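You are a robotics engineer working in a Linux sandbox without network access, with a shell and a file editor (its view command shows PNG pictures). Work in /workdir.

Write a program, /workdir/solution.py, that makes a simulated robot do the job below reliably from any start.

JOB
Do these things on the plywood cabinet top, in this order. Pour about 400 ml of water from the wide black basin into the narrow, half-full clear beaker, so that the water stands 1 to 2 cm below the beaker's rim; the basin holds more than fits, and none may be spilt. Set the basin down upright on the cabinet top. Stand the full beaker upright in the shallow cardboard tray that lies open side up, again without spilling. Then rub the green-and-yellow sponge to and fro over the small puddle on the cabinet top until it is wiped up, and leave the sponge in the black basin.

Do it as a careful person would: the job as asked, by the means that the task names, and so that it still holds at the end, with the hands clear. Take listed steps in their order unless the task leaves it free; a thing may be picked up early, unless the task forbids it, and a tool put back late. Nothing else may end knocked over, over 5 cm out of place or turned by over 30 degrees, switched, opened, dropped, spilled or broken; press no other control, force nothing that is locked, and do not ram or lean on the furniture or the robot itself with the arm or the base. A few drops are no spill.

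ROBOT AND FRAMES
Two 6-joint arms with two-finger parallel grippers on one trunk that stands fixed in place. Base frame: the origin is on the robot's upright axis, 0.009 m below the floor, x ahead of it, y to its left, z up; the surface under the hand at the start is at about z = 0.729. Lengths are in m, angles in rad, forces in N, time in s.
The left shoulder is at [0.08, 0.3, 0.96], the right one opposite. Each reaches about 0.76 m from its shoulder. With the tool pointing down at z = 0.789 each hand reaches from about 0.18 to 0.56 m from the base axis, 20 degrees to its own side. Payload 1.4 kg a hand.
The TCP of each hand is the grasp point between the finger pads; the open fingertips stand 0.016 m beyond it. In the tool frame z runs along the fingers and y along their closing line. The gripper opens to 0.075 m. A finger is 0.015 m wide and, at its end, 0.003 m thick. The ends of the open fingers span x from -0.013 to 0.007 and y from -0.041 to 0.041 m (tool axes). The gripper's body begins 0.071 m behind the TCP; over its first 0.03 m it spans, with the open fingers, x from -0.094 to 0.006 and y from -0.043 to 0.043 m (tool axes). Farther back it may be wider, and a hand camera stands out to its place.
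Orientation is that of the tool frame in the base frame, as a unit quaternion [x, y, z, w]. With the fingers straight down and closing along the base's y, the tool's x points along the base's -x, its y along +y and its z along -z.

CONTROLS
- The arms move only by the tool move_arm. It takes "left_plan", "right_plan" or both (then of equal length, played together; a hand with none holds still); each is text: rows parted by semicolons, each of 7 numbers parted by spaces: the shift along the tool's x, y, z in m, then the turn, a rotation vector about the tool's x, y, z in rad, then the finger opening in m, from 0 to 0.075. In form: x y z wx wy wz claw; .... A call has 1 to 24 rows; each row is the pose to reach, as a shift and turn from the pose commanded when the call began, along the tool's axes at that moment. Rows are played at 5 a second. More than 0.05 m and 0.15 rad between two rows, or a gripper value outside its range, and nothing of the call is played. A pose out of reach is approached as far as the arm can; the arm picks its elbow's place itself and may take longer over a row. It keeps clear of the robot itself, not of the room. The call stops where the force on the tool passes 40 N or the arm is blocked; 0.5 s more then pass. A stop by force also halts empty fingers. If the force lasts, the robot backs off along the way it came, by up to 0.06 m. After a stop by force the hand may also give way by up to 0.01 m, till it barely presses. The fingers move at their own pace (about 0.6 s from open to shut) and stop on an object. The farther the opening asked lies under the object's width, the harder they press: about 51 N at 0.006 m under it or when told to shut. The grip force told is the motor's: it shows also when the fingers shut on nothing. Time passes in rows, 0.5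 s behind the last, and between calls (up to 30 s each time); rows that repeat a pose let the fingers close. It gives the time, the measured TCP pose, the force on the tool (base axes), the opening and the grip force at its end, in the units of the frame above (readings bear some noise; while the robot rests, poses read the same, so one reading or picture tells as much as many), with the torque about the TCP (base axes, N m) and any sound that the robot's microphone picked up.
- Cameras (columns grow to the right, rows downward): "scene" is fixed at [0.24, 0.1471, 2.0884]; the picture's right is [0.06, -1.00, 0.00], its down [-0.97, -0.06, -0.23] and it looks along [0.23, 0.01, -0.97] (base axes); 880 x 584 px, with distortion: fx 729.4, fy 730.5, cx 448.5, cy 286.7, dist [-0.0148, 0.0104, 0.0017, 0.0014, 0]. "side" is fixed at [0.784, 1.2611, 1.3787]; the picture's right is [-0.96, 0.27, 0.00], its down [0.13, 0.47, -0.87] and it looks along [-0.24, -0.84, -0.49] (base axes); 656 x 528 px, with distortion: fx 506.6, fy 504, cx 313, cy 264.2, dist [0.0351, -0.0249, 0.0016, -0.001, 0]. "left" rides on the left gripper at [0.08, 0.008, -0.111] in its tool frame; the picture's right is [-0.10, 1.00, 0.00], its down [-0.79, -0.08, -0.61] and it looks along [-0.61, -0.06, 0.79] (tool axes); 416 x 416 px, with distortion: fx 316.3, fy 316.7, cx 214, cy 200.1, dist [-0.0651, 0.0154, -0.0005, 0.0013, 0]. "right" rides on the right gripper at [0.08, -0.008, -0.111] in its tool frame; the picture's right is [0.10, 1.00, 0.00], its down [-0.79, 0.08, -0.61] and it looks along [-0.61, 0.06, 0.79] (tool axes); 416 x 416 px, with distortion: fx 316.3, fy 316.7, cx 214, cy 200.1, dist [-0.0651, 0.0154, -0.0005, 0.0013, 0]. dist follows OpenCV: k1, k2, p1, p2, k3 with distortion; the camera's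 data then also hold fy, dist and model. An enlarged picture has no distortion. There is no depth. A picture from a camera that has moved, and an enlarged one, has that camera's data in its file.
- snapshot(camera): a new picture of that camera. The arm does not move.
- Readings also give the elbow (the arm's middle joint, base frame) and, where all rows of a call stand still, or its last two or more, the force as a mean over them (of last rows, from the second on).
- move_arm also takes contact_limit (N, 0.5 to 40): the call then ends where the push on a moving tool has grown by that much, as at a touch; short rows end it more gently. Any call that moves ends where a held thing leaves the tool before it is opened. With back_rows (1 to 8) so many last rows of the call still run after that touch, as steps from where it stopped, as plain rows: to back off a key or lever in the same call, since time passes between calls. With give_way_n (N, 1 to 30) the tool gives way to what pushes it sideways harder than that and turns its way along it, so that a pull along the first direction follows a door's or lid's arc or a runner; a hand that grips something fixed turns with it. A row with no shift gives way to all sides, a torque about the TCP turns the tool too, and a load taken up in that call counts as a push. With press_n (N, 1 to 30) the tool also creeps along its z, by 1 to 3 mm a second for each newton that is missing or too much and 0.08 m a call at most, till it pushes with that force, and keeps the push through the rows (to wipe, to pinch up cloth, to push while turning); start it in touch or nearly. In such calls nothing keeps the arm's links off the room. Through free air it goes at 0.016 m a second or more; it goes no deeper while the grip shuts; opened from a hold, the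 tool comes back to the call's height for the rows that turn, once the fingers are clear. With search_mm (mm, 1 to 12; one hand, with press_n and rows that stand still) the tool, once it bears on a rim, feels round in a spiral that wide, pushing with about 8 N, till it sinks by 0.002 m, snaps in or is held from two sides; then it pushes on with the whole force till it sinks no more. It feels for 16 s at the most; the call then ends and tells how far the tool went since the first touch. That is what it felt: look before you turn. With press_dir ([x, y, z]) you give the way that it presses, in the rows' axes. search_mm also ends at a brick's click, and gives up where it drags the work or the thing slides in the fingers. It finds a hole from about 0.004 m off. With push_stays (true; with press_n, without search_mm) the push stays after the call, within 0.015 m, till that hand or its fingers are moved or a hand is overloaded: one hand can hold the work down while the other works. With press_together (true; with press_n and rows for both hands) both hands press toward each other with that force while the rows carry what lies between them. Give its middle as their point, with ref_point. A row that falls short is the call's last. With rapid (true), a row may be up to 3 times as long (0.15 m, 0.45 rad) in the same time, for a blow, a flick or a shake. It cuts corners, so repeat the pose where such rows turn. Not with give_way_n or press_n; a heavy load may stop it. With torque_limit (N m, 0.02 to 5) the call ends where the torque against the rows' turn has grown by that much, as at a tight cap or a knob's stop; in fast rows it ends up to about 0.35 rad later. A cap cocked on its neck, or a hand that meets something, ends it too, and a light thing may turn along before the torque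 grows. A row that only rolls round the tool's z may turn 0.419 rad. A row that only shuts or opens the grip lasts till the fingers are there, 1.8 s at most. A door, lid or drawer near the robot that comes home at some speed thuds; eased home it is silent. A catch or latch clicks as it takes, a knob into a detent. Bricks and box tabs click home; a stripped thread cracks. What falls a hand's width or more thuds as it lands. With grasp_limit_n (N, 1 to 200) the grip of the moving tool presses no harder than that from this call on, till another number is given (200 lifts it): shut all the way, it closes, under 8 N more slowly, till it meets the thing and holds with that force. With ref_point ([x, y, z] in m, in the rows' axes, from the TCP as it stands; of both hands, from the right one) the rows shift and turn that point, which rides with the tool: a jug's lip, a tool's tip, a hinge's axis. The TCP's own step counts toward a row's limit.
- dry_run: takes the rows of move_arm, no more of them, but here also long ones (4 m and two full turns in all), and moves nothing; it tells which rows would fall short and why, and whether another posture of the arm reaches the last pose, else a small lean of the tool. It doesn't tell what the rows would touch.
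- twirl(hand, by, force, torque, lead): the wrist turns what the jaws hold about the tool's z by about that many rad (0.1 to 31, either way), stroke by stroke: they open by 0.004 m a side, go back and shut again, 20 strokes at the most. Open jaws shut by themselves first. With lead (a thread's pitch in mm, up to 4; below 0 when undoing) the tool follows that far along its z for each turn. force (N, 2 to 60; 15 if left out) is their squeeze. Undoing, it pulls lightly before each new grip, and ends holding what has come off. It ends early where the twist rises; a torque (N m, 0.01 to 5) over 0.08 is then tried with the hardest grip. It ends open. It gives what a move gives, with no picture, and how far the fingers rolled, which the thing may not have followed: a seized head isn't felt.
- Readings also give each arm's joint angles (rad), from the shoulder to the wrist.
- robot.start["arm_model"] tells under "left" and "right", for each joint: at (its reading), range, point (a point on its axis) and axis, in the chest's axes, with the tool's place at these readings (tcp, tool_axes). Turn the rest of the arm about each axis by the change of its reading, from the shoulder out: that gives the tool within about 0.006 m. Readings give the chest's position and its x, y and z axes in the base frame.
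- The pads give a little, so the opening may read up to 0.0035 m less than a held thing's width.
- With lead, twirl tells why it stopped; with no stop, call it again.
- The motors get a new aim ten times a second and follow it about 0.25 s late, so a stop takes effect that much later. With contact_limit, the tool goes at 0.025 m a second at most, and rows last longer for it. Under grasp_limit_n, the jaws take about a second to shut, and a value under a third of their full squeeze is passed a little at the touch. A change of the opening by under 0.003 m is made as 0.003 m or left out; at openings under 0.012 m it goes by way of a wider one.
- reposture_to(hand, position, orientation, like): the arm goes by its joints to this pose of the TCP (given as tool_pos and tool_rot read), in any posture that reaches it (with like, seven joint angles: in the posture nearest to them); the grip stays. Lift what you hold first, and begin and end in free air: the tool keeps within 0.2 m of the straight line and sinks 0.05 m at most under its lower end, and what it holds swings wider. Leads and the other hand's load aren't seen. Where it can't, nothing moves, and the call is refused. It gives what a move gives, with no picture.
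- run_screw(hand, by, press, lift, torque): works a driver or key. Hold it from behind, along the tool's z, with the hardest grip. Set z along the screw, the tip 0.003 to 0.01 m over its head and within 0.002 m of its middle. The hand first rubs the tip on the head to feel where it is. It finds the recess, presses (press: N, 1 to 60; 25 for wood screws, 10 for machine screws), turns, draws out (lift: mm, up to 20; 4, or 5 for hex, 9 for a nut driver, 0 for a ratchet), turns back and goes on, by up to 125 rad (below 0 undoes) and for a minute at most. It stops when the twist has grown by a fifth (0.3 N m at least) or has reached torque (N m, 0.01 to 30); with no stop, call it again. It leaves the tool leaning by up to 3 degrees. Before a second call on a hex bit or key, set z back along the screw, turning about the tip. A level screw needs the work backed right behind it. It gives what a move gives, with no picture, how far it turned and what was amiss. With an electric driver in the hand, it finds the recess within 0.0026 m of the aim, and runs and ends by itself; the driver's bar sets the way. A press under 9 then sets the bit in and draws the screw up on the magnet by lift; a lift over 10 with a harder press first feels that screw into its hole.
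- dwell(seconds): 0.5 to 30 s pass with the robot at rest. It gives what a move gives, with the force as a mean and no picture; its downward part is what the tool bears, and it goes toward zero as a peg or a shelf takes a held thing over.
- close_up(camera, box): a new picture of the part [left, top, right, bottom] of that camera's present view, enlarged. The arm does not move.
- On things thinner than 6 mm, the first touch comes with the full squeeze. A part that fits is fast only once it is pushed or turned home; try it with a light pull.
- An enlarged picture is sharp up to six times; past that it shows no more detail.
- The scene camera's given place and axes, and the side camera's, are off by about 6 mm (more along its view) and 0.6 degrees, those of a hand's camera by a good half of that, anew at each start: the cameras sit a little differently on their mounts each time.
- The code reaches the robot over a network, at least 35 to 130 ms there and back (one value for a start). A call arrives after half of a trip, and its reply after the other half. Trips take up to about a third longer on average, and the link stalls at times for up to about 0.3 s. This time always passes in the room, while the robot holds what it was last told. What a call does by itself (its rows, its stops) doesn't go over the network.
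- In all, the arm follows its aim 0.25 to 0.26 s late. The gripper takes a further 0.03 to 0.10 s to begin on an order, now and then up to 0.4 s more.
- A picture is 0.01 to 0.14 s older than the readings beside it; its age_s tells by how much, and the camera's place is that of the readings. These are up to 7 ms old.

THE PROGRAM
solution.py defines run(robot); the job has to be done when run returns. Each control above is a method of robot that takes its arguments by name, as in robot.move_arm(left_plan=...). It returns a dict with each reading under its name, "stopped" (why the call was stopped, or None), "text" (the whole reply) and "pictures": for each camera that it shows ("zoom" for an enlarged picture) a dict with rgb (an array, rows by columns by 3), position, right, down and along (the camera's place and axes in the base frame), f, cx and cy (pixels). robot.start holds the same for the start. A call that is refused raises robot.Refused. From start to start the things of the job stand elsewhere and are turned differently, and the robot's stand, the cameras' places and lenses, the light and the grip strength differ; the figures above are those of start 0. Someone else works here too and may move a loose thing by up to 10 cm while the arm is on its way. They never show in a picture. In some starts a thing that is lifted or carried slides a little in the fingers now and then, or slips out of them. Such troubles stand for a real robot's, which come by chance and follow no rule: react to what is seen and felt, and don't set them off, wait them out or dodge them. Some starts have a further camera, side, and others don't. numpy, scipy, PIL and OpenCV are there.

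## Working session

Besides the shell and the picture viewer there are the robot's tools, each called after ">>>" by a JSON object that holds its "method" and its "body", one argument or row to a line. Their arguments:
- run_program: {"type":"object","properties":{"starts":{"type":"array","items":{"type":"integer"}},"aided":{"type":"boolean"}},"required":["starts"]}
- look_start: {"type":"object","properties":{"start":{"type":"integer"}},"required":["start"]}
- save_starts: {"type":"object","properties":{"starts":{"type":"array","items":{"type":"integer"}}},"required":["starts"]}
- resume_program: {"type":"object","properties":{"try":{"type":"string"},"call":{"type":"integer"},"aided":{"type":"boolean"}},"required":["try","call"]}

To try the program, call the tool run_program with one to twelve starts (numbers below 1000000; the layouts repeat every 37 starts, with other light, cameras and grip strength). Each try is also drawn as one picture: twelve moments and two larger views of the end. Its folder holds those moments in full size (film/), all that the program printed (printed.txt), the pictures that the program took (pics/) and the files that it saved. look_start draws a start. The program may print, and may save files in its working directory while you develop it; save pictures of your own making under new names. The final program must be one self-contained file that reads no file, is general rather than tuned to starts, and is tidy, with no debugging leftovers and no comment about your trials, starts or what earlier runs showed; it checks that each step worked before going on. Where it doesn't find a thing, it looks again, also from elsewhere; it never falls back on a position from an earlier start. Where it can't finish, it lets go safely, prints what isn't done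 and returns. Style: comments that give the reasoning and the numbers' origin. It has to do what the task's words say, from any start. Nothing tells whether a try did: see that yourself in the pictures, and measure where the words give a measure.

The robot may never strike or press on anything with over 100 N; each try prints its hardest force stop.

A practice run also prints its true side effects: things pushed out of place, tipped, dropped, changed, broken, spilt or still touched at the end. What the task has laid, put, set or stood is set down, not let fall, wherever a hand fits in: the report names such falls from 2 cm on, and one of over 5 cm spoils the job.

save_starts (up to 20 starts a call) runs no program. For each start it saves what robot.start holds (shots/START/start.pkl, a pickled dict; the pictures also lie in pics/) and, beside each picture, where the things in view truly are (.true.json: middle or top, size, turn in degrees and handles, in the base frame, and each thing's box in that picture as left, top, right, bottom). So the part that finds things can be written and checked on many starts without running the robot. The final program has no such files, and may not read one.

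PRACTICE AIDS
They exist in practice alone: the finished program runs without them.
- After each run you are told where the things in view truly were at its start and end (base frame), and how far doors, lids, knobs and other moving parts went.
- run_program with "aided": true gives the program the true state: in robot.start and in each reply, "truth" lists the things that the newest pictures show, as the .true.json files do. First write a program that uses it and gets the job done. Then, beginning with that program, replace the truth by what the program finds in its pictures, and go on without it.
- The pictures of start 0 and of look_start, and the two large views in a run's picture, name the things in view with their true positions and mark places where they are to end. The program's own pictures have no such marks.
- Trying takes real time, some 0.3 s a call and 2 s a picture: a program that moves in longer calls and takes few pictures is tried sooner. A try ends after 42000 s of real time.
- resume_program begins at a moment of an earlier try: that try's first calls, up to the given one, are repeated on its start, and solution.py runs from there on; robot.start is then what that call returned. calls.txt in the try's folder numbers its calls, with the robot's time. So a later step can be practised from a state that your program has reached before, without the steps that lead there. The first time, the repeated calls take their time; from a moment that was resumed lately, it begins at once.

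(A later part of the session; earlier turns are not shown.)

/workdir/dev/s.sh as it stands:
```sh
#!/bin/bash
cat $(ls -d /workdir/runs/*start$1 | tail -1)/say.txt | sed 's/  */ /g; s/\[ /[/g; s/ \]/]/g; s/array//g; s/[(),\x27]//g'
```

>>> {"method": "run_program", "body": {
  "starts": [0,13,6],
  "aided": true
}}

```text
start 0: the program ran to its end; ended at 313 s after 234 calls; force stops 0; side effects: sponge was laid on the spill, not wiped over it; picture: runs/012_start0/film.png
truly, at the start (base frame, m): black plastic basin middle [0.714, 0.104, 0.783], turned -85.0 degrees; milky plastic beaker middle [0.504, -0.038, 0.799], turned -126.0 degrees; plywood cabinet top top [0.749, 0.193, 0.729], turned -97.0 degrees; hollow top [0.547, -0.308, 0.733], turned -70.0 degrees; sponge middle [0.454, 0.206, 0.746]; near left corner tab middle [0.361, -0.266, 0.75], turned to 89.2 degrees (shut 92.0, open 0.0); near left corner tab middle [0.391, 0.279, 0.74], turned to 0.0 degrees (shut 92.0, open 0.0); near end wall middle [0.398, -0.362, 0.748], turned to 89.2 degrees (shut 90.0, open 0.0); near left corner tab middle [0.391, 0.276, 0.735], turned to -0.0 degrees (shut 92.0, open 0.0); near left corner tab middle [0.39, 0.277, 0.733], turned to -0.0 degrees (shut 92.0, open 0.0); near left corner tab middle [0.387, 0.28, 0.73], turned to 0.0 degrees (shut 92.0, open 0.0); near end wall middle [0.396, 0.405, 0.74], turned to -8.5 degrees (shut 90.0, open 0.0); near end wall middle [0.395, 0.402, 0.735], turned to 0.0 degrees (shut 90.0, open 0.0); near end wall middle [0.396, 0.403, 0.733], turned to 0.0 degrees (shut 90.0, open 0.0); near end wall middle [0.393, 0.406, 0.73], turned to 0.0 degrees (shut 90.0, open 0.0); left side wall middle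 [0.508, -0.199, 0.752], turned to 82.4 degrees (shut 90.0, open 0.0)
truly, at the end (base frame, m): black plastic basin middle [0.66, 0.117, 0.783], turned -121.0 degrees; milky plastic beaker middle [0.546, -0.297, 0.803], turned -162.0 degrees; plywood cabinet top top [0.749, 0.193, 0.729], turned -97.0 degrees; hollow top [0.547, -0.308, 0.733], turned -70.0 degrees; sponge middle [0.455, 0.206, 0.746]; near right corner tab middle [0.407, 0.53, 0.74], turned to 0.0 degrees (shut 92.0, open 0.0); near right corner tab middle [0.405, 0.528, 0.735], turned to -0.0 degrees (shut 92.0, open 0.0); near right corner tab middle [0.406, 0.532, 0.73], turned to 0.0 degrees (shut 92.0, open 0.0); near left corner tab middle [0.411, 0.615, 0.75], turned to 0.0 degrees (shut 92.0, open 0.0); near left corner tab middle [0.41, 0.611, 0.746], turned to -0.0 degrees (shut 92.0, open 0.0); near end wall middle [0.396, 0.405, 0.74], turned to -8.5 degrees (shut 90.0, open 0.0); near right corner tab middle [0.43, -0.459, 0.75], turned to 89.2 degrees (shut 92.0, open 0.0); near left corner tab middle [0.403, 0.624, 0.744], turned to -0.0 degrees (shut 92.0, open 0.0); near end wall middle [0.395, 0.402, 0.735], turned to 0.0 degrees (shut 90.0, open 0.0); near end wall middle [0.393, 0.406, 0.73], turned to 0.0 degrees (shut 90.0, open 0.0); near left corner tab middle [0.401, 0.619, 0.735], turned to 0.0 degrees (shut 92.0, open 0.0)
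truly, parts that move: near left corner tab turns from 92 (shut) to 0 (open) degrees: 89.2 at the start, 89.2 to 89.2 on the way, 89.2 at the end; near left corner tab turns from 92 (shut) to 0 (open) degrees: 0 at the start, 0 to 0 on the way, 0 at the end; near end wall turns from 90 (shut) to 0 (open) degrees: 89.2 at the start, 89.2 to 89.2 on the way, 89.2 at the end; near left corner tab turns from 92 (shut) to 0 (open) degrees: -0 at the start, -0 to -0 on the way, -0 at the end; near left corner tab turns from 92 (shut) to 0 (open) degrees: -0 at the start, -0 to -0 on the way, -0 at the end; near left corner tab turns from 92 (shut) to 0 (open) degrees: 0 at the start, 0 to 0 on the way, 0 at the end; near end wall turns from 90 (shut) to 0 (open) degrees: -8.5 at the start, -8.5 to -8.5 on the way, -8.5 at the end; near end wall turns from 90 (shut) to 0 (open) degrees: 0 at the start, 0 to 0 on the way, 0 at the end
Trouble in wiping up the puddle and leaving the sponge in the basin: there is no way to reach the puddle.
Trouble in wiping up the puddle and leaving the sponge in the basin: there is no way to reach the puddle.
Trouble in wiping up the puddle and leaving the sponge in the basin: there is no way to reach the puddle.
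Trouble in wiping up the puddle and leaving the sponge in the basin: there is no way to reach the puddle.
Not done: wiping up the puddle and leaving the sponge in the basin.

start 13: the program ran to its end; ended at 302 s after 207 calls; force stops 0; side effects: spilled 59 ml or g; something was spilt; picture: runs/012_start13/film.png
truly, at the start (base frame, m): black plastic basin middle [0.696, -0.006, 0.768], turned -109.0 degrees; milky plastic beaker middle [0.516, -0.105, 0.785], turned -97.0 degrees; plywood cabinet top top [0.746, 0.129, 0.715], turned -97.0 degrees; hollow top [0.505, -0.38, 0.719], turned 87.0 degrees; sponge middle [0.498, 0.142, 0.731]; far right corner tab middle [0.35, -0.268, 0.736], turned to 89.2 degrees (shut 92.0, open 0.0); near end wall middle [0.392, 0.34, 0.725], turned to -8.5 degrees (shut 90.0, open 0.0); near end wall middle [0.392, 0.338, 0.72], turned to 0.0 degrees (shut 90.0, open 0.0); far end wall middle [0.347, -0.371, 0.735], turned to 89.2 degrees (shut 90.0, open 0.0); near end wall middle [0.392, 0.338, 0.718], turned to 0.0 degrees (shut 90.0, open 0.0); near end wall middle [0.39, 0.342, 0.716], turned to 0.0 degrees (shut 90.0, open 0.0); near left corner tab middle [0.387, 0.214, 0.725], turned to 0.0 degrees (shut 92.0, open 0.0); near left corner tab middle [0.388, 0.212, 0.72], turned to -0.0 degrees (shut 92.0, open 0.0); near left corner tab middle [0.386, 0.212, 0.718], turned to -0.0 degrees (shut 92.0, open 0.0); near left corner tab middle [0.384, 0.216, 0.716], turned to 0.0 degrees (shut 92.0, open 0.0); right side wall middle [0.512, -0.264, 0.737], turned to 82.4 degrees (shut 90.0, open 0.0)
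truly, at the end (base frame, m): black plastic basin middle [0.65, 0.04, 0.768], turned -150.0 degrees; milky plastic beaker middle [0.561, -0.364, 0.789], turned -128.0 degrees; plywood cabinet top top [0.746, 0.129, 0.715], turned -97.0 degrees; sponge middle [0.656, 0.045, 0.735]; far left corner tab middle [0.338, -0.473, 0.735], turned to 89.2 degrees (shut 92.0, open 0.0); near left corner tab middle [0.407, 0.551, 0.735], turned to 0.0 degrees (shut 92.0, open 0.0); near left corner tab middle [0.406, 0.546, 0.731], turned to -0.0 degrees (shut 92.0, open 0.0); near left corner tab middle [0.399, 0.559, 0.729], turned to -0.0 degrees (shut 92.0, open 0.0); near left corner tab middle [0.397, 0.557, 0.725], turned to 0.0 degrees (shut 92.0, open 0.0); near right corner tab middle [0.403, 0.466, 0.725], turned to 0.0 degrees (shut 92.0, open 0.0); near right corner tab middle [0.401, 0.463, 0.72], turned to -0.0 degrees (shut 92.0, open 0.0); far end wall middle [0.347, -0.371, 0.735], turned to 89.2 degrees (shut 90.0, open 0.0); near right corner tab middle [0.402, 0.467, 0.716], turned to 0.0 degrees (shut 92.0, open 0.0); near end wall middle [0.392, 0.34, 0.725], turned to -8.5 degrees (shut 90.0, open 0.0); near end wall middle [0.418, 0.675, 0.731], turned to -0.0 degrees (shut 90.0, open 0.0); near end wall middle [0.422, 0.679, 0.735], turned to -6.2 degrees (shut 90.0, open 0.0)
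truly, parts that move: far right corner tab turns from 92 (shut) to 0 (open) degrees: 89.2 at the start, 89.2 to 89.2 on the way, 89.2 at the end; near end wall turns from 90 (shut) to 0 (open) degrees: -8.5 at the start, -8.5 to -8.5 on the way, -8.5 at the end; near end wall turns from 90 (shut) to 0 (open) degrees: 0 at the start, 0 to 0 on the way, 0 at the end; far end wall turns from 90 (shut) to 0 (open) degrees: 89.2 at the start, -46 to 89.2 on the way, 89.2 at the end; near end wall turns from 90 (shut) to 0 (open) degrees: 0 at the start, 0 to 0 on the way, 0 at the end; near end wall turns from 90 (shut) to 0 (open) degrees: 0 at the start, 0 to 0 on the way, 0 at the end; near left corner tab turns from 92 (shut) to 0 (open) degrees: 0 at the start, 0 to 0 on the way, 0 at the end; near left corner tab turns from 92 (shut) to 0 (open) degrees: -0 at the start, -0 to -0 on the way, -0 at the end

start 6: the program ran to its end; ended at 363 s after 263 calls; force stops 0; side effects: sponge was laid on the spill, not wiped over it; picture: runs/012_start6/film.png
truly, at the start (base frame, m): black plastic basin middle [0.578, 0.175, 0.775], turned 96.0 degrees; milky plastic beaker middle [0.529, -0.05, 0.792], turned 43.0 degrees; plywood cabinet top top [0.703, 0.228, 0.722], turned -87.0 degrees; hollow top [0.558, -0.3, 0.725], turned -103.0 degrees; sponge middle [0.417, 0.175, 0.738]; near end wall middle [0.403, -0.265, 0.741], turned to 89.2 degrees (shut 90.0, open 0.0); near right corner tab middle [0.378, -0.365, 0.74], turned to 89.2 degrees (shut 92.0, open 0.0); near left corner tab middle [0.335, 0.252, 0.732], turned to 0.0 degrees (shut 92.0, open 0.0); near left corner tab middle [0.336, 0.249, 0.727], turned to -0.0 degrees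 (shut 92.0, open 0.0); near left corner tab middle [0.335, 0.249, 0.725], turned to -0.0 degrees (shut 92.0, open 0.0); near left corner tab middle [0.331, 0.253, 0.723], turned to 0.0 degrees (shut 92.0, open 0.0); left side wall middle [0.501, 0.268, 0.732], turned to -8.5 degrees (shut 90.0, open 0.0); near end wall middle [0.319, 0.377, 0.732], turned to -8.5 degrees (shut 90.0, open 0.0); near end wall middle [0.318, 0.374, 0.727], turned to 0.0 degrees (shut 90.0, open 0.0); left side wall middle [0.502, 0.267, 0.727], turned to -0.0 degrees (shut 90.0, open 0.0); left side wall middle [0.497, 0.267, 0.723], turned to -0.0 degrees (shut 90.0, open 0.0)
truly, at the end (base frame, m): black plastic basin middle [0.606, 0.15, 0.775], turned 89.0 degrees; milky plastic beaker middle [0.623, -0.282, 0.796], turned 8.0 degrees; plywood cabinet top top [0.703, 0.228, 0.722], turned -87.0 degrees; hollow top [0.558, -0.3, 0.726], turned -103.0 degrees; sponge middle [0.416, 0.177, 0.738]; near left corner tab middle [0.297, 0.587, 0.742], turned to 0.0 degrees (shut 92.0, open 0.0); near right corner tab middle [0.308, 0.502, 0.732], turned to 0.0 degrees (shut 92.0, open 0.0); near left corner tab middle [0.297, 0.582, 0.738], turned to -0.0 degrees (shut 92.0, open 0.0); near right corner tab middle [0.307, 0.5, 0.727], turned to -0.0 degrees (shut 92.0, open 0.0); near left corner tab middle [0.288, 0.594, 0.736], turned to -0.0 degrees (shut 92.0, open 0.0); near right corner tab middle [0.307, 0.504, 0.723], turned to 0.0 degrees (shut 92.0, open 0.0); near end wall middle [0.319, 0.377, 0.732], turned to -8.5 degrees (shut 90.0, open 0.0); near end wall middle [0.318, 0.374, 0.727], turned to 0.0 degrees (shut 90.0, open 0.0); near end wall middle [0.287, 0.711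, 0.738], turned to -0.0 degrees (shut 90.0, open 0.0); near end wall middle [0.29, 0.716, 0.742], turned to -6.2 degrees (shut 90.0, open 0.0); near end wall middle [0.283, 0.723, 0.736], turned to -0.0 degrees (shut 90.0, open 0.0)
truly, parts that move: near end wall turns from 90 (shut) to 0 (open) degrees: 89.2 at the start, 89.2 to 89.2 on the way, 89.2 at the end; near right corner tab turns from 92 (shut) to 0 (open) degrees: 89.2 at the start, 0 to 89.2 on the way, 0 at the end; near left corner tab turns from 92 (shut) to 0 (open) degrees: 0 at the start, 0 to 0 on the way, 0 at the end; near left corner tab turns from 92 (shut) to 0 (open) degrees: -0 at the start, -0 to -0 on the way, -0 at the end; near left corner tab turns from 92 (shut) to 0 (open) degrees: -0 at the start, -0 to -0 on the way, -0 at the end; near left corner tab turns from 92 (shut) to 0 (open) degrees: 0 at the start, 0 to 0 on the way, 0 at the end; left side wall turns from 90 (shut) to 0 (open) degrees: -8.5 at the start, -8.5 to -8.5 on the way, -8.5 at the end; near end wall turns from 90 (shut) to 0 (open) degrees: -8.5 at the start, -8.5 to -8.5 on the way, -8.5 at the end
Trouble in pouring the water and setting the basin down: the basin has slipped out of the fingers.
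Trouble in pouring the water and setting the basin down: the fingers didn't get down round the basin's wall.
Trouble in wiping up the puddle and leaving the sponge in the basin: there is no way to reach the puddle.
Trouble in wiping up the puddle and leaving the sponge in the basin: there is no way to reach the puddle.
Trouble in wiping up the puddle and leaving the sponge in the basin: there is no way to reach the puddle.
Trouble in wiping up the puddle and leaving the sponge in the basin: there is no way to reach the puddle.
Not done: wiping up the puddle and leaving the sponge in the basin.
```

```bash
cd /workdir/dev; ./s.sh 13 | tail -n +4 | grep -v "best\|found\|stands" | cut -c1-150; echo; ./s.sh 6 | tail -n +4 | grep -v "best" | head -24 | cut -c1-150;  ./s.sh 6 | grep "DIP\|level r\|reach the"; ./s.sh 0 | grep "DIP\|level r\|reach the\|at lag" | head -14
```

```text
[40 59s] puddle [[0.44 -0.0] 0.86 [0.86 -0.52] 0.34]
[40 59s] plan pitch 50 yaws [14 -24] spot [0.656 0.038] [-123 -105]
[47 76s] at lag [-0.3 -0.9 -3.] [-0. -0.1 -0.2] o 0.0451 F [5.9 -2.1 -1.]
[49 78s] at lag [0.6 -1.4 -1.9] [-0.4 -0.4 -0.] o 0.01 F [3.9 -0.6 0.1]
[58 94s] held 0.6 rot [1.1 0.7 -0.5] shift [0.1 -0.4 -4.5] lag [-5.7 3.1 -38.4] o 0.01 err [-0.9 2.  -2.2] tilt 49.8 50
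[63 99s] held 0.61 rot [0.3 -0.6 0.2] shift [-0. -2.3 -1.8] lag [-1.2 2.1 -2.8] o 0.01 err [-0.7 1.8 -1.6] tilt 53.6 54
[66 101s] level right 115.8 0.57 0.56 [0.3 1.9 4.6]
[69 109s] level right 134.8 0.59 0.35 [9.9 3.1 -0.3]
[69 109s] DIP litres 0.166 wanted 0.074 poured 0.163 infer 0.266 tilts [53.2 79.7 59.6] 22
[75 119s] held 0.56 rot [0.7 -0.5 1.6] shift [0.1 2.7 3.4] lag [6.7 -0.8 14.1] o 0.0096 err [3.8 -0.  -6.9] tilt 2.7 2
[78 121s] held 0.56 rot [-0.2 0.1 -1.] shift [-0.1 3.6 2.] lag [6.7 -2.7 14.] o 0.0096 err [3.1 0.2 -6.3] tilt 2.0 2
[83 128s] down lag [1.8 1.1 2.4] [0.6 -0.8 0.3] o 0.0096 F [1.3 -0.6 1.9]
[96 144s] tray [0.504 -0.372] 0.78 [-1. 8.]
[96 144s] plan pitch 30 yaws [23 -7] spot [0.5615 -0.363] []
[103 158s] at lag [0.2 -0.6 -0.6] [-0. 0.2 0.] o 0.0451 F [-6.7 -2.1 2.3]
[105 160s] at lag [0.7 -0.8 -0.3] [-0.4 -0.2 0.] o 0.0059 F [-4.9 -0.5 0.2]
[110 166s] held 0.53 rot [1.2 -2.7 -12.2] shift [-0.5 1.1 -5.9] lag [-0.8 -1.4 -3.8] o 0.0059 err [7.2 1.5 4.5] tilt 2.4 1
[113 168s] held 0.59 rot [0.1 1.4 0.6] shift [-0. 0.8 1.1] lag [1.6 -0.8 5.1] o 0.0059 err [5.5 0.4 1.6] tilt 0.7 2
[119 177s] held 0.64 rot [-0.4 0.7 3.7] shift [-0.2 -2.6 0.4] lag [1.1 -3.6 10.5] o 0.0059 err [2.3 -1.8 -0.4] tilt 1.1 0
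[122 179s] held 0.65 rot [0.5 0.8 0.9] shift [-0. -1.3 0.8] lag [1.6 -0.6 6.3] o 0.0059 err [1.5 0.  0.5] tilt 0.6 1
[127 186s] down lag [-1.3 -1.7 7.4] [-0.5 -0.1 -0.6] o 0.0059 F [-3.5 1. 3.7]
[137 195s] puddle [[0.53 -0.04] 0.34 [0.86 -0.52] 0.33]
[141 195s] puddle [[0.86 -0.52] 0.35 [0.53 -0.04] 0.34]
[167 245s] puddle [[0.43 0.04] 0.74 [0.41 -0.12] 0.43]
[175 254s] sponge [0.4978 0.1436] hand-scene [8. -0.1] [-0.2 1.6]
[179 258s] at lag [1. 0.3 -0.7] [-0.1 0.1 -0.2] o 0.0744 F [0. -0.6 0.5]
[186 275s] at lag [3.4 -11.6 5.9] [-2.6 -0.8 -0.9] o 0.0333 F [0.5 -2.6 1.]
[193 281s] WET cm2 0.0 
[199 293s] stow h 66.4 pitch 45 lag [-3.3 -0.9 -1.] [-0.1 0.3 -0.2] o 0.0329 F [-9.5 3.2 2.4]

[39 61s] found basin [0.5765 0.1758] fit 0.8 0.84 level 50.8 0.68 err [-1.5 0.8 -1.8] tilt 0.0 0
[40 61s] found beaker [0.5273 -0.0506] fit 0.9 0.74 level 73.8 0.84 err [-1.7 -0.6 -2.3] tilt 0.0 0
[40 61s] puddle [[0.43 0.05] 0.95 [0.55 0.01] 0.21]
[40 61s] plan pitch 40 yaws [-14 -16] spot [0.604 0.154] [-118 -105]
[44 72s] stands basin scene 0.88 [0.1 -0.3 0.]
[47 76s] at lag [-1.4 -0.8 -2.9] [-0.1 0.5 -0.2] o 0.0449 F [5.4 0.9 -2.6]
[49 79s] at lag [-1.4 -0.5 -3.] [0.2 0.4 -0.3] o 0.0057 F [2.8 -0.6 0.2]
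[51 83s] STOPPED stopped in row 5 left hand: the held thing left the tool; the commanded pose is now the measured one
[51 83s] TROUBLE the basin has slipped out of the fingers
[60 90s] found basin [0.5846 0.1653] fit 0.85 0.84 level 12.0 0.5 err [-1.4 1.3 -1.8] tilt 0.0 0
[61 90s] found beaker [0.5273 -0.0506] fit 0.9 0.73 level 74.0 0.84 err [-1.7 -0.6 -2.3] tilt 0.0 0
[61 90s] puddle [[0.43 0.05] 0.93 [0.77 0.37] 0.2]
[61 90s] plan pitch 45 yaws [-15 -16] spot [0.604 0.154] [-118 -90]
[65 99s] stands basin scene 0.89 [0.1 -0.4 0.]
[66 102s] TROUBLE the fingers didnt get down round the basins wall
[74 108s] found basin [0.5846 0.1653] fit 0.85 0.85 level 51.0 0.66 err [-1.4 1.3 -1.8] tilt 0.0 0
[75 108s] found beaker [0.5273 -0.0506] fit 0.89 0.73 level 73.8 0.84 err [-1.7 -0.6 -2.3] tilt 0.0 0
[75 108s] puddle [[0.43 0.05] 0.95 [0.55 0.01] 0.21]
[75 108s] plan pitch 40 yaws [-15 -16] spot [0.604 0.152] [-118 -105]
[79 117s] stands basin scene 0.89 [0.1 -0.4 0.]
[82 121s] at lag [-0.5 -0.6 -0.] [-0.1 0. 0.1] o 0.0455 F [-2.7 1. 2.]
[84 123s] at lag [-0.8 0.2 -1.8] [0.4 -0.1 -0.2] o 0.0034 F [0.4 0.2 1.1]
[89 133s] stands beaker scene 0.73 [-0. 0. 0.]
[93 139s] held 0.62 rot [0.1 0.4 2.9] shift [-0. -0.7 -1.4] lag [-6.2 16.2 -36.3] o 0.0034 err [-0.1 1.8 0.8] tilt 28.2 28
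[104 148s] level right 73.5 0.67 0.67 [1.8 0.5 4.]
[107 156s] level right 112.3 0.7 0.72 [1.6 0.4 4.2]
[107 156s] DIP litres 0.663 wanted 0.259 poured 0.314 infer 0.718 tilts [29.2 55. 39.3] 19
[116 162s] level right 112.3 0.71 0.71 [1.7 0.3 4.]
[119 169s] level right 125.3 0.69 0.73 [2.1 0.5 3.8]
[119 169s] DIP litres 0.376 wanted 0.104 poured 0.11 infer 0.381 tilts [39.3 62. 46.1] 18
[194 271s] best reach the puddle -1.06
[194 271s] TROUBLE there is no way to reach the puddle
[215 298s] best reach the puddle -0.92
[215 298s] TROUBLE there is no way to reach the puddle
[236 324s] best reach the puddle -0.85
[236 324s] TROUBLE there is no way to reach the puddle
[257 351s] best reach the puddle -1.03
[257 351s] TROUBLE there is no way to reach the puddle
[47 76s] at lag [0.2 -1.1 1.] [-0.2 -0. 0.1] o 0.0449 F [-2.3 0.9 -0.8]
[49 78s] at lag [-1.1 -1.2 -3.1] [0.3 0.2 -0.3] o 0.0065 F [-5.1 1.8 1.6]
[75 107s] level right 75.0 0.71 0.62 [-1.4 -1.5 4.7]
[78 115s] level right 113.3 0.7 0.62 [-1.5 -1.6 4.7]
[78 115s] DIP litres 0.663 wanted 0.252 poured 0.31 infer 0.723 tilts [29.2 54.4 38.9] 19
[84 118s] level right 113.0 0.7 0.63 [-1.4 -1.6 4.7]
[87 126s] level right 123.5 0.69 0.64 [-1.5 -1.6 4.7]
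[87 126s] DIP litres 0.382 wanted 0.097 poured 0.089 infer 0.372 tilts [38.9 60.9 45.4] 18
[124 177s] at lag [-0.1 0.3 -0.3] [0.1 -0.1 0.1] o 0.0449 F [1.1 1.2 1.1]
[126 179s] at lag [-1.1 1. -2.1] [-0. 0.1 0.3] o 0.0051 F [-3.6 -0.8 1.5]
[163 223s] at lag [-0. 0.1 -0.1] [0.2 -0.1 -0.1] o 0.0748 F [-0.7 -0.5 1.7]
[165 226s] best reach the puddle -2.46
[165 226s] TROUBLE there is no way to reach the puddle
[184 248s] at lag [-0.1 0.1 0.2] [-0.1 -0.1 -0.2] o 0.0751 F [-0.8 0.4 1.9]
```

```bash
cd /workdir/dev; ls; wc -l src/*.py wrap.py dbg.py; cat mk.sh; cat src/10_geometry.py
```

```text
base0.py
bk.py
dbg.py
e0.py
e1.py
e2.py
e3.py
e4.py
e5.py
e6.py
ed.py
fitm.py
fitm2.py
fitm3.py
fric.py
kin.py
list.py
loc0.py
loc1.py
mk.sh
reach.py
reach2.py
replay.py
rigs.py
runs_005_start19.cal
runs_005_start35.cal
s.sh
sh0.png
sh1.png
sh2.png
sheet.py
shots.py
sol.py
src
src_ctx1
tips.py
up.py
v.py
wrap.py
  170 src/10_geometry.py
  252 src/20_arm.py
  176 src/30_calib.py
   92 src/40_vessel.py
  249 src/50_see.py
  152 src/60_hold.py
  429 src/70_job.py
   59 wrap.py
   25 dbg.py
 1604 total
#!/bin/bash
# mk.sh [experiment] : development build with the logging wrapper
cd /workdir/dev; cat src/*.py $1 wrap.py dbg.py > sol.py && cp sol.py ../solution.py && python3 -c "import sol"
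import itertools

import cv2
import numpy as np
from scipy import ndimage
from scipy.optimize import least_squares
from scipy.spatial.transform import Rotation

UP = np.array([0.0, 0.0, 1.0])
HALF_TURN = np.diag([-1.0, -1.0, 1.0, 1.0])
DEG = np.pi / 180
inv = np.linalg.inv
norm = np.linalg.norm


class Trouble(Exception):
    """A step can't be finished; the text says why."""


# ------------------------------------------------------------------ geometry

def turn(vector):
    return cv2.Rodrigues(np.asarray(vector, float))[0]


def turn_vector(R):
    return Rotation.from_matrix(R).as_rotvec()


def rx(angle):
    return turn([angle, 0, 0])


def ry(angle):
    return turn([0, angle, 0])


def rz(angle):
    return turn([0, 0, angle])


def pose(position=(0, 0, 0), R=np.eye(3)):
    T = np.eye(4)
    T[:3, :3], T[:3, 3] = R, position
    return T


def small_pose(six):
    return pose(six[3:6], turn(six[:3]))


def apply(T, points):
    return np.asarray(points, float) @ T[:3, :3].T + T[:3, 3]


def raised(T, height):
    return pose(UP * height) @ T


def blend(A, B, share):
    R = A[:3, :3] @ turn(share * turn_vector(A[:3, :3].T @ B[:3, :3]))
    return pose(A[:3, 3] + share * (B[:3, 3] - A[:3, 3]), R)


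def apart(A, B):
    """Distance and angle between two poses."""
    return norm(B[:3, 3] - A[:3, 3]), norm(turn_vector(A[:3, :3].T @ B[:3, :3]))


def heading(angle):
    return np.stack([np.cos(angle), np.sin(angle), np.zeros_like(angle, float)], -1)


def ring(radius, height=0.0, count=36):
    return radius * heading(np.arange(count) * 2 * np.pi / count) + height * UP


def blur(image, sigma):
    return cv2.GaussianBlur(np.asarray(image, np.float32), (0, 0), sigma)


def disc(radius):
    size = 2 * int(round(radius)) + 1
    return cv2.getStructuringElement(cv2.MORPH_ELLIPSE, (size, size))


class Grid:
    """A level raster: rows run along the base's x, columns along its y."""

    def __init__(self, low, high, step):
        self.low, self.step = np.asarray(low, float)[:2], step
        axes = [np.arange(low[k], high[k], step) for k in (0, 1)]
        self.xy = np.stack(np.meshgrid(*axes, indexing="ij"), -1)

    @classmethod
    def around(cls, middle, reach, step):
        return cls(np.asarray(middle) - reach, np.asarray(middle) + reach, step)

    def at_height(self, z):
        return np.dstack([self.xy, np.full(self.xy.shape[:2], z)])

    def place(self, cells):
        return self.low + self.step * np.asarray(cells)

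    def cell(self, places):
        return (np.asarray(places)[..., :2] - self.low) / self.step

    def value(self, image, places):
        cells = np.moveaxis(self.cell(places), -1, 0)
        return ndimage.map_coordinates(np.asarray(image, float), cells, order=1)


class View:
    """A picture freed of its lens distortion, with the camera's pose."""

    def __init__(self, picture):
        self.K = np.array([[picture["f"], 0, picture["cx"]],
                           [0, picture.get("fy", picture["f"]), picture["cy"]], [0, 0, 1.0]])
        self.rgb = np.ascontiguousarray(picture["rgb"])
        if picture.get("dist") is not None:
            self.rgb = cv2.undistort(self.rgb, self.K, np.asarray(picture["dist"], float))
        axes = np.array([picture["right"], picture["down"], picture["along"]], float).T
        self.told = pose(picture["position"], Rotation.from_matrix(axes).as_matrix())
        self.pose = self.told
        self.balls = np.zeros((0, 4))       # the arms at that moment

    def project(self, points):
        local = apply(inv(self.pose), points)
        return (local @ self.K.T)[..., :2] / np.maximum(local[..., 2:], 1e-3)

    def rays(self, pixels):
        """Directions in the camera's own axes."""
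        pixels = np.asarray(pixels, float)
        return np.concatenate([pixels, np.ones_like(pixels[..., :1])], -1) @ inv(self.K).T

    def shows(self, pixels):
        return ((pixels >= 1) & (pixels <= np.array(self.rgb.shape[1::-1]) - 2)).all(-1)

    def scale(self, point):
        """Pixels to the metre at that point's distance."""
        return self.K[0, 0] / max(apply(inv(self.pose), point)[2], 0.05)

    def sample(self, pixels, smooth=0.0):
        image = blur(self.rgb, smooth) if smooth > 0.4 else self.rgb.astype(np.float32)
        pixels = np.clip(pixels, -1e4, 1e4).astype(np.float32)
        return cv2.remap(image, pixels, None, cv2.INTER_LINEAR, borderMode=cv2.BORDER_REPLICATE)

    def flatten(self, grid, z):
        """The picture laid on the level plane z, and which cells of it are in view."""
        points = grid.at_height(z)
        pixels = self.project(points)
        smooth = 0.4 * grid.step * self.K[0, 0] / norm(points.mean((0, 1)) - self.pose[:3, 3])
        return self.sample(pixels, smooth), self.shows(pixels)


def hit_level(camera, rays, z):
    """Where rays, given in a camera's axes, meet the level plane z."""
    way = rays @ camera[:3, :3].T
    return camera[:3, 3] + way * (z - camera[2, 3]) / way[..., 2:]



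def hidden(eye, points, balls):
    """Which of the points lie behind one of the balls (x, y, z, radius), seen from the eye."""
    balls = balls[norm(balls[:, :3] - eye, axis=1) > 1.5 * balls[:, 3]]     # not its own housing
    to_point, to_ball = points - eye, balls[:, :3] - eye
    share = np.clip(to_point @ to_ball.T / (to_point ** 2).sum(1)[:, None], 0, 1)
    return (norm(share[..., None] * to_point[:, None] - to_ball, axis=-1) < balls[:, 3]).any(1)
```

```bash
cd /workdir/dev; cat src/20_arm.py
```

```text
# ---------------------------------------------------------------------- arms

# Link lengths and joint ranges are those of robot.start["arm_model"], with all six joints
# counted the same way round on both arms.
SHOULDER = np.array([0.06, 0.3, 0.96])
LINKS = ([0, 0, 0.264], [-0.06, 0, 0.245], [0, 0, 0.074])
WRIST_TO_TCP = np.array([0.044, 0, 0.1663])
JOINT_LOW = np.array([-2.58, -1.536, 0.035, -1.536, -1.536, -2.059])
JOINT_HIGH = np.array([2.58, 2.059, 3.054, 1.536, 1.536, 2.059])
STRAIGHT_ELBOW = np.arctan2(0.06, 0.245)
FINGERS_DOWN = np.diag([-1.0, 1.0, -1.0])
WIDE_OPEN = 0.075
# N m per rad: a known load's torque over the angle by which each joint trails its command.
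STIFFNESS = np.array([80.0, 80.0, 80.0, 10.0, 10.0, 10.0])
# Friction, as the angle by which each joint stops short; on the low side, so as not to overshoot.
FRICTION = np.array([0.15, 0.6, 0.3, 0.3, 0.35, 0.25]) * DEG
# Balls (x, y, z, radius in the tool frame) that cover a shut finger, and those that cover the
# gripper's body, the wrist and the camera on its stalk.
FINGER_BALLS = np.array([[-0.002, 0.002, 0.010, 0.007], [-0.005, 0.004, -0.008, 0.011],
                         [-0.016, 0.005, -0.030, 0.020], [-0.016, 0.008, -0.060, 0.023],
                         [-0.060, 0.005, -0.060, 0.022]])
BODY_BALLS = np.array([[x, side * y, -0.092, 0.027] for side in (1, -1)
                       for x, y in ((-0.017, 0.04), (-0.072, 0.025))]
                      + [[-0.044, 0, -0.125, 0.035], [-0.044, 0, -0.166, 0.04],
                         [0.02, 0, -0.118, 0.012], [0.05, 0, -0.118, 0.012],
                         [0.085, 0, -0.117, 0.022]])


def tool_axes(azimuth, pitch=0.0, lean=0.0, roll=0.0):
    """Fingers down, then pitched toward the azimuth, leant to its left and rolled."""
    return rz(azimuth) @ rx(lean) @ ry(-pitch) @ FINGERS_DOWN @ rz(roll)


class Arm:
    """One arm. All poses are true ones: the calibrated joint offsets are handled in here."""

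    def __init__(self, rig, side):
        self.rig, self.side = rig, side
        self.sign = 1 if side == "left" else -1
        self.shoulder = SHOULDER * [1, self.sign, 1]
        self.offsets = np.zeros(6)      # true minus read joint angles
        self.shift = np.zeros(3)        # true minus read place of the whole arm
        self.way = np.zeros(6)          # which way each joint last went, from -1 to 1
        self.bias = np.zeros(6)         # commanded on top, against what the model leaves out
        self.load = np.zeros(4)         # what it carries: weight times (x, y, z, 1), tool frame
        self.command = self.told()
        self.aim = self.told()
        self.home = self.joints(self.told())
        self.claw = WIDE_OPEN
        self.mount = inv(self.told()) @ View(rig.robot.start["pictures"][side]).told

    def read(self, name):
        return np.asarray(self.rig.reply[f"{self.side}_{name}"], float)

    def told(self):
        axes = Rotation.from_quat(self.read("tool_rot")).as_matrix()
        return pose(self.read("tool_pos") + self.shift, axes)

    def now(self):
        return self.forward(self.joints(self.told()) + self.offsets)

    def bearing(self, point):
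        return np.arctan2(point[1] - self.shoulder[1], point[0] - self.shoulder[0])

    def chain(self, q):
        """The tool's pose, and a point on and the direction of each joint's axis."""
        R = rz(q[0])
        points, axes = [self.shoulder, self.shoulder + R @ [0.02, 0, 0]], [UP] + 3 * [R[:, 1]]
        for angle, link in zip(q[1:4], LINKS):
            R = R @ ry(angle)
            points.append(points[-1] + R @ link)
        axes.append(R[:, 0])
        R = R @ rx(q[4]) @ rz(q[5])
        T = pose(points[-1] + R @ WRIST_TO_TCP, R)
        return T, np.array(points + points[-1:]), np.array(axes + [R[:, 2]])

    def forward(self, q):
        return self.chain(q)[0]

    def joints(self, T):
        """Inverse kinematics, elbow up; out of reach the elbow comes out straight."""
        wrist = T[:3, 3] - T[:3, :3] @ WRIST_TO_TCP - self.shoulder
        swing = np.arctan2(wrist[1], wrist[0])
        M = rz(-swing) @ T[:3, :3]
        pitch = np.arctan2(M[0, 2], M[2, 2]) % (2 * np.pi)
        out = np.hypot(*wrist[:2]) - 0.02 - LINKS[2][2] * np.sin(pitch)
        up = wrist[2] - LINKS[2][2] * np.cos(pitch)
        a, b = norm(LINKS[0]), norm(LINKS[1])
        bend = np.arccos(np.clip((out ** 2 + up ** 2 - a * a - b * b) / (2 * a * b), -1, 1))
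        lift = np.arctan2(out, up) - np.arctan2(b * np.sin(bend), a + b * np.cos(bend))
        elbow = bend + STRAIGHT_ELBOW
        return np.array([swing, lift, elbow, pitch - lift - elbow,
                         -np.arcsin(np.clip(M[1, 2], -1, 1)), np.arctan2(M[1, 0], M[1, 1])])

    def margin(self, *poses):
        """Radians left to the nearest joint limit or, counted half, to a straight elbow."""
        q = np.array([self.joints(T) for T in poses])
        read = q - self.offsets
        return min((read - JOINT_LOW).min(), (JOINT_HIGH - read).min(),
                   (q[:, 2].min() - STRAIGHT_ELBOW) / 2)

    def balls(self, *poses):
        """Hand and arm in these poses as balls (x, y, z, radius), to check clearances."""
        finger = FINGER_BALLS + [0, self.claw / 2, 0, 0]
        hand, found = np.r_[finger, finger * [1, -1, 1, 1], BODY_BALLS], []
        for T in poses:
            _, points, axes = self.chain(self.joints(T))
            links = np.r_[np.linspace(points[1], points[2], 4), np.linspace(points[2], points[3], 5),
                          [points[4] - 0.05 * axes[4]]]
            found += [np.c_[apply(T, hand[:, :3]), hand[:, 3]],
                      np.c_[links, np.full(len(links), 0.045)]]
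        return np.concatenate(found)

    def steer(self, change):
        """Friction turns round within about half a degree of travel."""
        self.way = np.clip(self.way + change / 0.005, -1, 1)

    def order(self):
        """The pose to command so that the soft arm, with its load, comes to rest at its aim."""
        q = self.joints(self.aim)
        _, points, axes = self.chain(q)
        torque = (axes * np.cross((self.aim @ self.load)[:3] - self.load[3] * points, UP)).sum(1)
        return self.forward(q - self.offsets + self.bias + self.way * FRICTION + torque / STIFFNESS)

    def play(self, path, load=None, **options):
        """One row for each pose. Returns why the arm stopped early, or None.

        The load changes evenly to the one given, or is given row by row.
        """
        if np.ndim(load) < 2:
            load = np.linspace(self.load, self.load if load is None else load, len(path) + 1)[1:]
        goals = [self.command]
        for T, self.load in zip(path, load):
            self.steer(self.joints(T) - self.joints(self.aim))
            self.aim = T
            last, goal = goals[-1], self.order()
            rows = int(max(np.array(apart(last, goal)) / [0.049, 0.148])) + 1     # a row's limits
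            goals += [blend(last, goal, (row + 1) / rows) for row in range(rows)]
        for first in range(1, len(goals), 24):
            part = goals[first:first + 24]
            steps = [inv(self.command) @ T for T in part]
            plan = "; ".join(" ".join(f"{v:.5f}" for v in
                                      [*S[:3, 3], *turn_vector(S[:3, :3]), self.claw])
                             for S in steps)
            reply = self.rig.call("move_arm", **{f"{self.side}_plan": plan}, **options)
            self.command = part[-1]
            if reply["stopped"] or any("out of reach" in name for name in reply):
                self.command = self.told()
                self.relax()
                return reply["stopped"] or "out of reach"
        return None

    def relax(self):
        """From the next row on, aim for where the hand is, so that it presses on nothing."""
        self.aim, self.way, self.bias = self.now(), np.zeros(6), np.zeros(6)

    def move(self, *goals, step=0.04, spin=0.12, ease=False, **options):
        """Straight lines, at `step` m and `spin` rad a row; `ease` starts and stops softly."""
        path, start = [], self.aim
        for goal in goals:
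            distance, angle = apart(start, goal)
            rows = int(max(distance / step, angle / spin) * (np.pi / 2 if ease else 1)) + 1
            shares = np.arange(1, rows + 1) / rows
            if ease:
                shares = (1 - np.cos(np.pi * shares)) / 2
            path += [blend(start, goal, share) for share in shares]
            start = goal
        return self.play(path, **options)

    def travel(self, goal):
        """Through free air by the joints, which can't run into a limit on the way."""
        a, b, path = self.joints(self.aim), self.joints(goal), []
        floor = min(self.aim[2, 3], goal[2, 3])
        for share in np.linspace(0, 1, int(np.abs(b - a).max() / 0.35) + 2)[1:]:
            q = a + share * (b - a)
            tcp = self.forward(q)[:3, 3]
            q[1] -= max(floor - tcp[2], 0) / norm((tcp - self.shoulder)[:2])     # never dip
            path.append(self.forward(q))
        return self.move(*path)

    def tucked(self, azimuth):
        place = self.shoulder + 0.28 * heading(azimuth) + 0.04 * UP
        return pose(place, tool_axes(azimuth, 25 * DEG))

    def reach_out(self, goal):
        """Swing round drawn in, then stretch, so as not to sweep over the tall things aside."""
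        stop = self.travel(self.tucked(self.joints(goal)[0])) or self.travel(goal)
        if stop:
            raise Trouble(f"the {self.side} arm was stopped: {stop}")

    def park(self):
        """Draw in and swing out to the side, where the arm hides nothing from the scene camera."""
        goal = self.tucked(50 * DEG * self.sign)
        if apart(self.aim, goal)[0] > 0.03:
            self.travel(self.tucked(self.joints(self.aim)[0]))
            self.travel(goal)

    def settle(self, rounds=2, gain=0.6):
        """Take out what the soft joints lag behind the aim."""
        for _ in range(rounds):
            lag = self.joints(self.aim) - self.joints(self.now())
            self.bias += np.clip(gain * lag, -0.03, 0.03)
            self.steer(lag)
            self.play([self.aim])

    def grip(self, opening, **options):
        self.claw = opening
        self.play([self.aim] * 2, **options)


class Rig:
    """The robot with its cameras."""

    def __init__(self, robot):
        self.robot, self.reply = robot, robot.start
        self.left, self.right = Arm(self, "left"), Arm(self, "right")
        self.arms = {"left": self.left, "right": self.right}
        self.wide = {name: View(robot.start["pictures"][name]) for name in ("scene", *self.arms)}
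        self.scene_pose = self.wide["scene"].told
        self.top = 0.72     # height of the cabinet top: the task's rough figure, till calibrated

    def call(self, control, **arguments):
        reply = getattr(self.robot, control)(**arguments)
        if "left_tool_pos" in reply:
            self.reply = reply
        return reply

    def camera_pose(self, name):
        arm = self.arms.get(name)
        return arm.now() @ arm.mount if arm else self.scene_pose

    def box_round(self, name, points):
        wide = self.wide[name]
        wide.pose = self.camera_pose(name)
        pixels, size = wide.project(points), np.array(wide.rgb.shape[1::-1])
        low = np.clip(pixels.min(0), 0, size - 40)
        return np.r_[low, np.clip(pixels.max(0), low + 40, size)]

    def look(self, name, points=None, box=None):
        """A new picture, enlarged round the points or the box if one is given."""
        if points is not None:
            box = self.box_round(name, points)
        if box is None:
            view = View(self.call("snapshot", camera=name)["pictures"][name])
        else:
            reply = self.call("close_up", camera=name, box=[int(v) for v in box])
            view = View(reply["pictures"]["zoom"])
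        view.pose = self.camera_pose(name)
        view.balls = np.concatenate([arm.balls(arm.now()) for arm in self.arms.values()])
        return view
```

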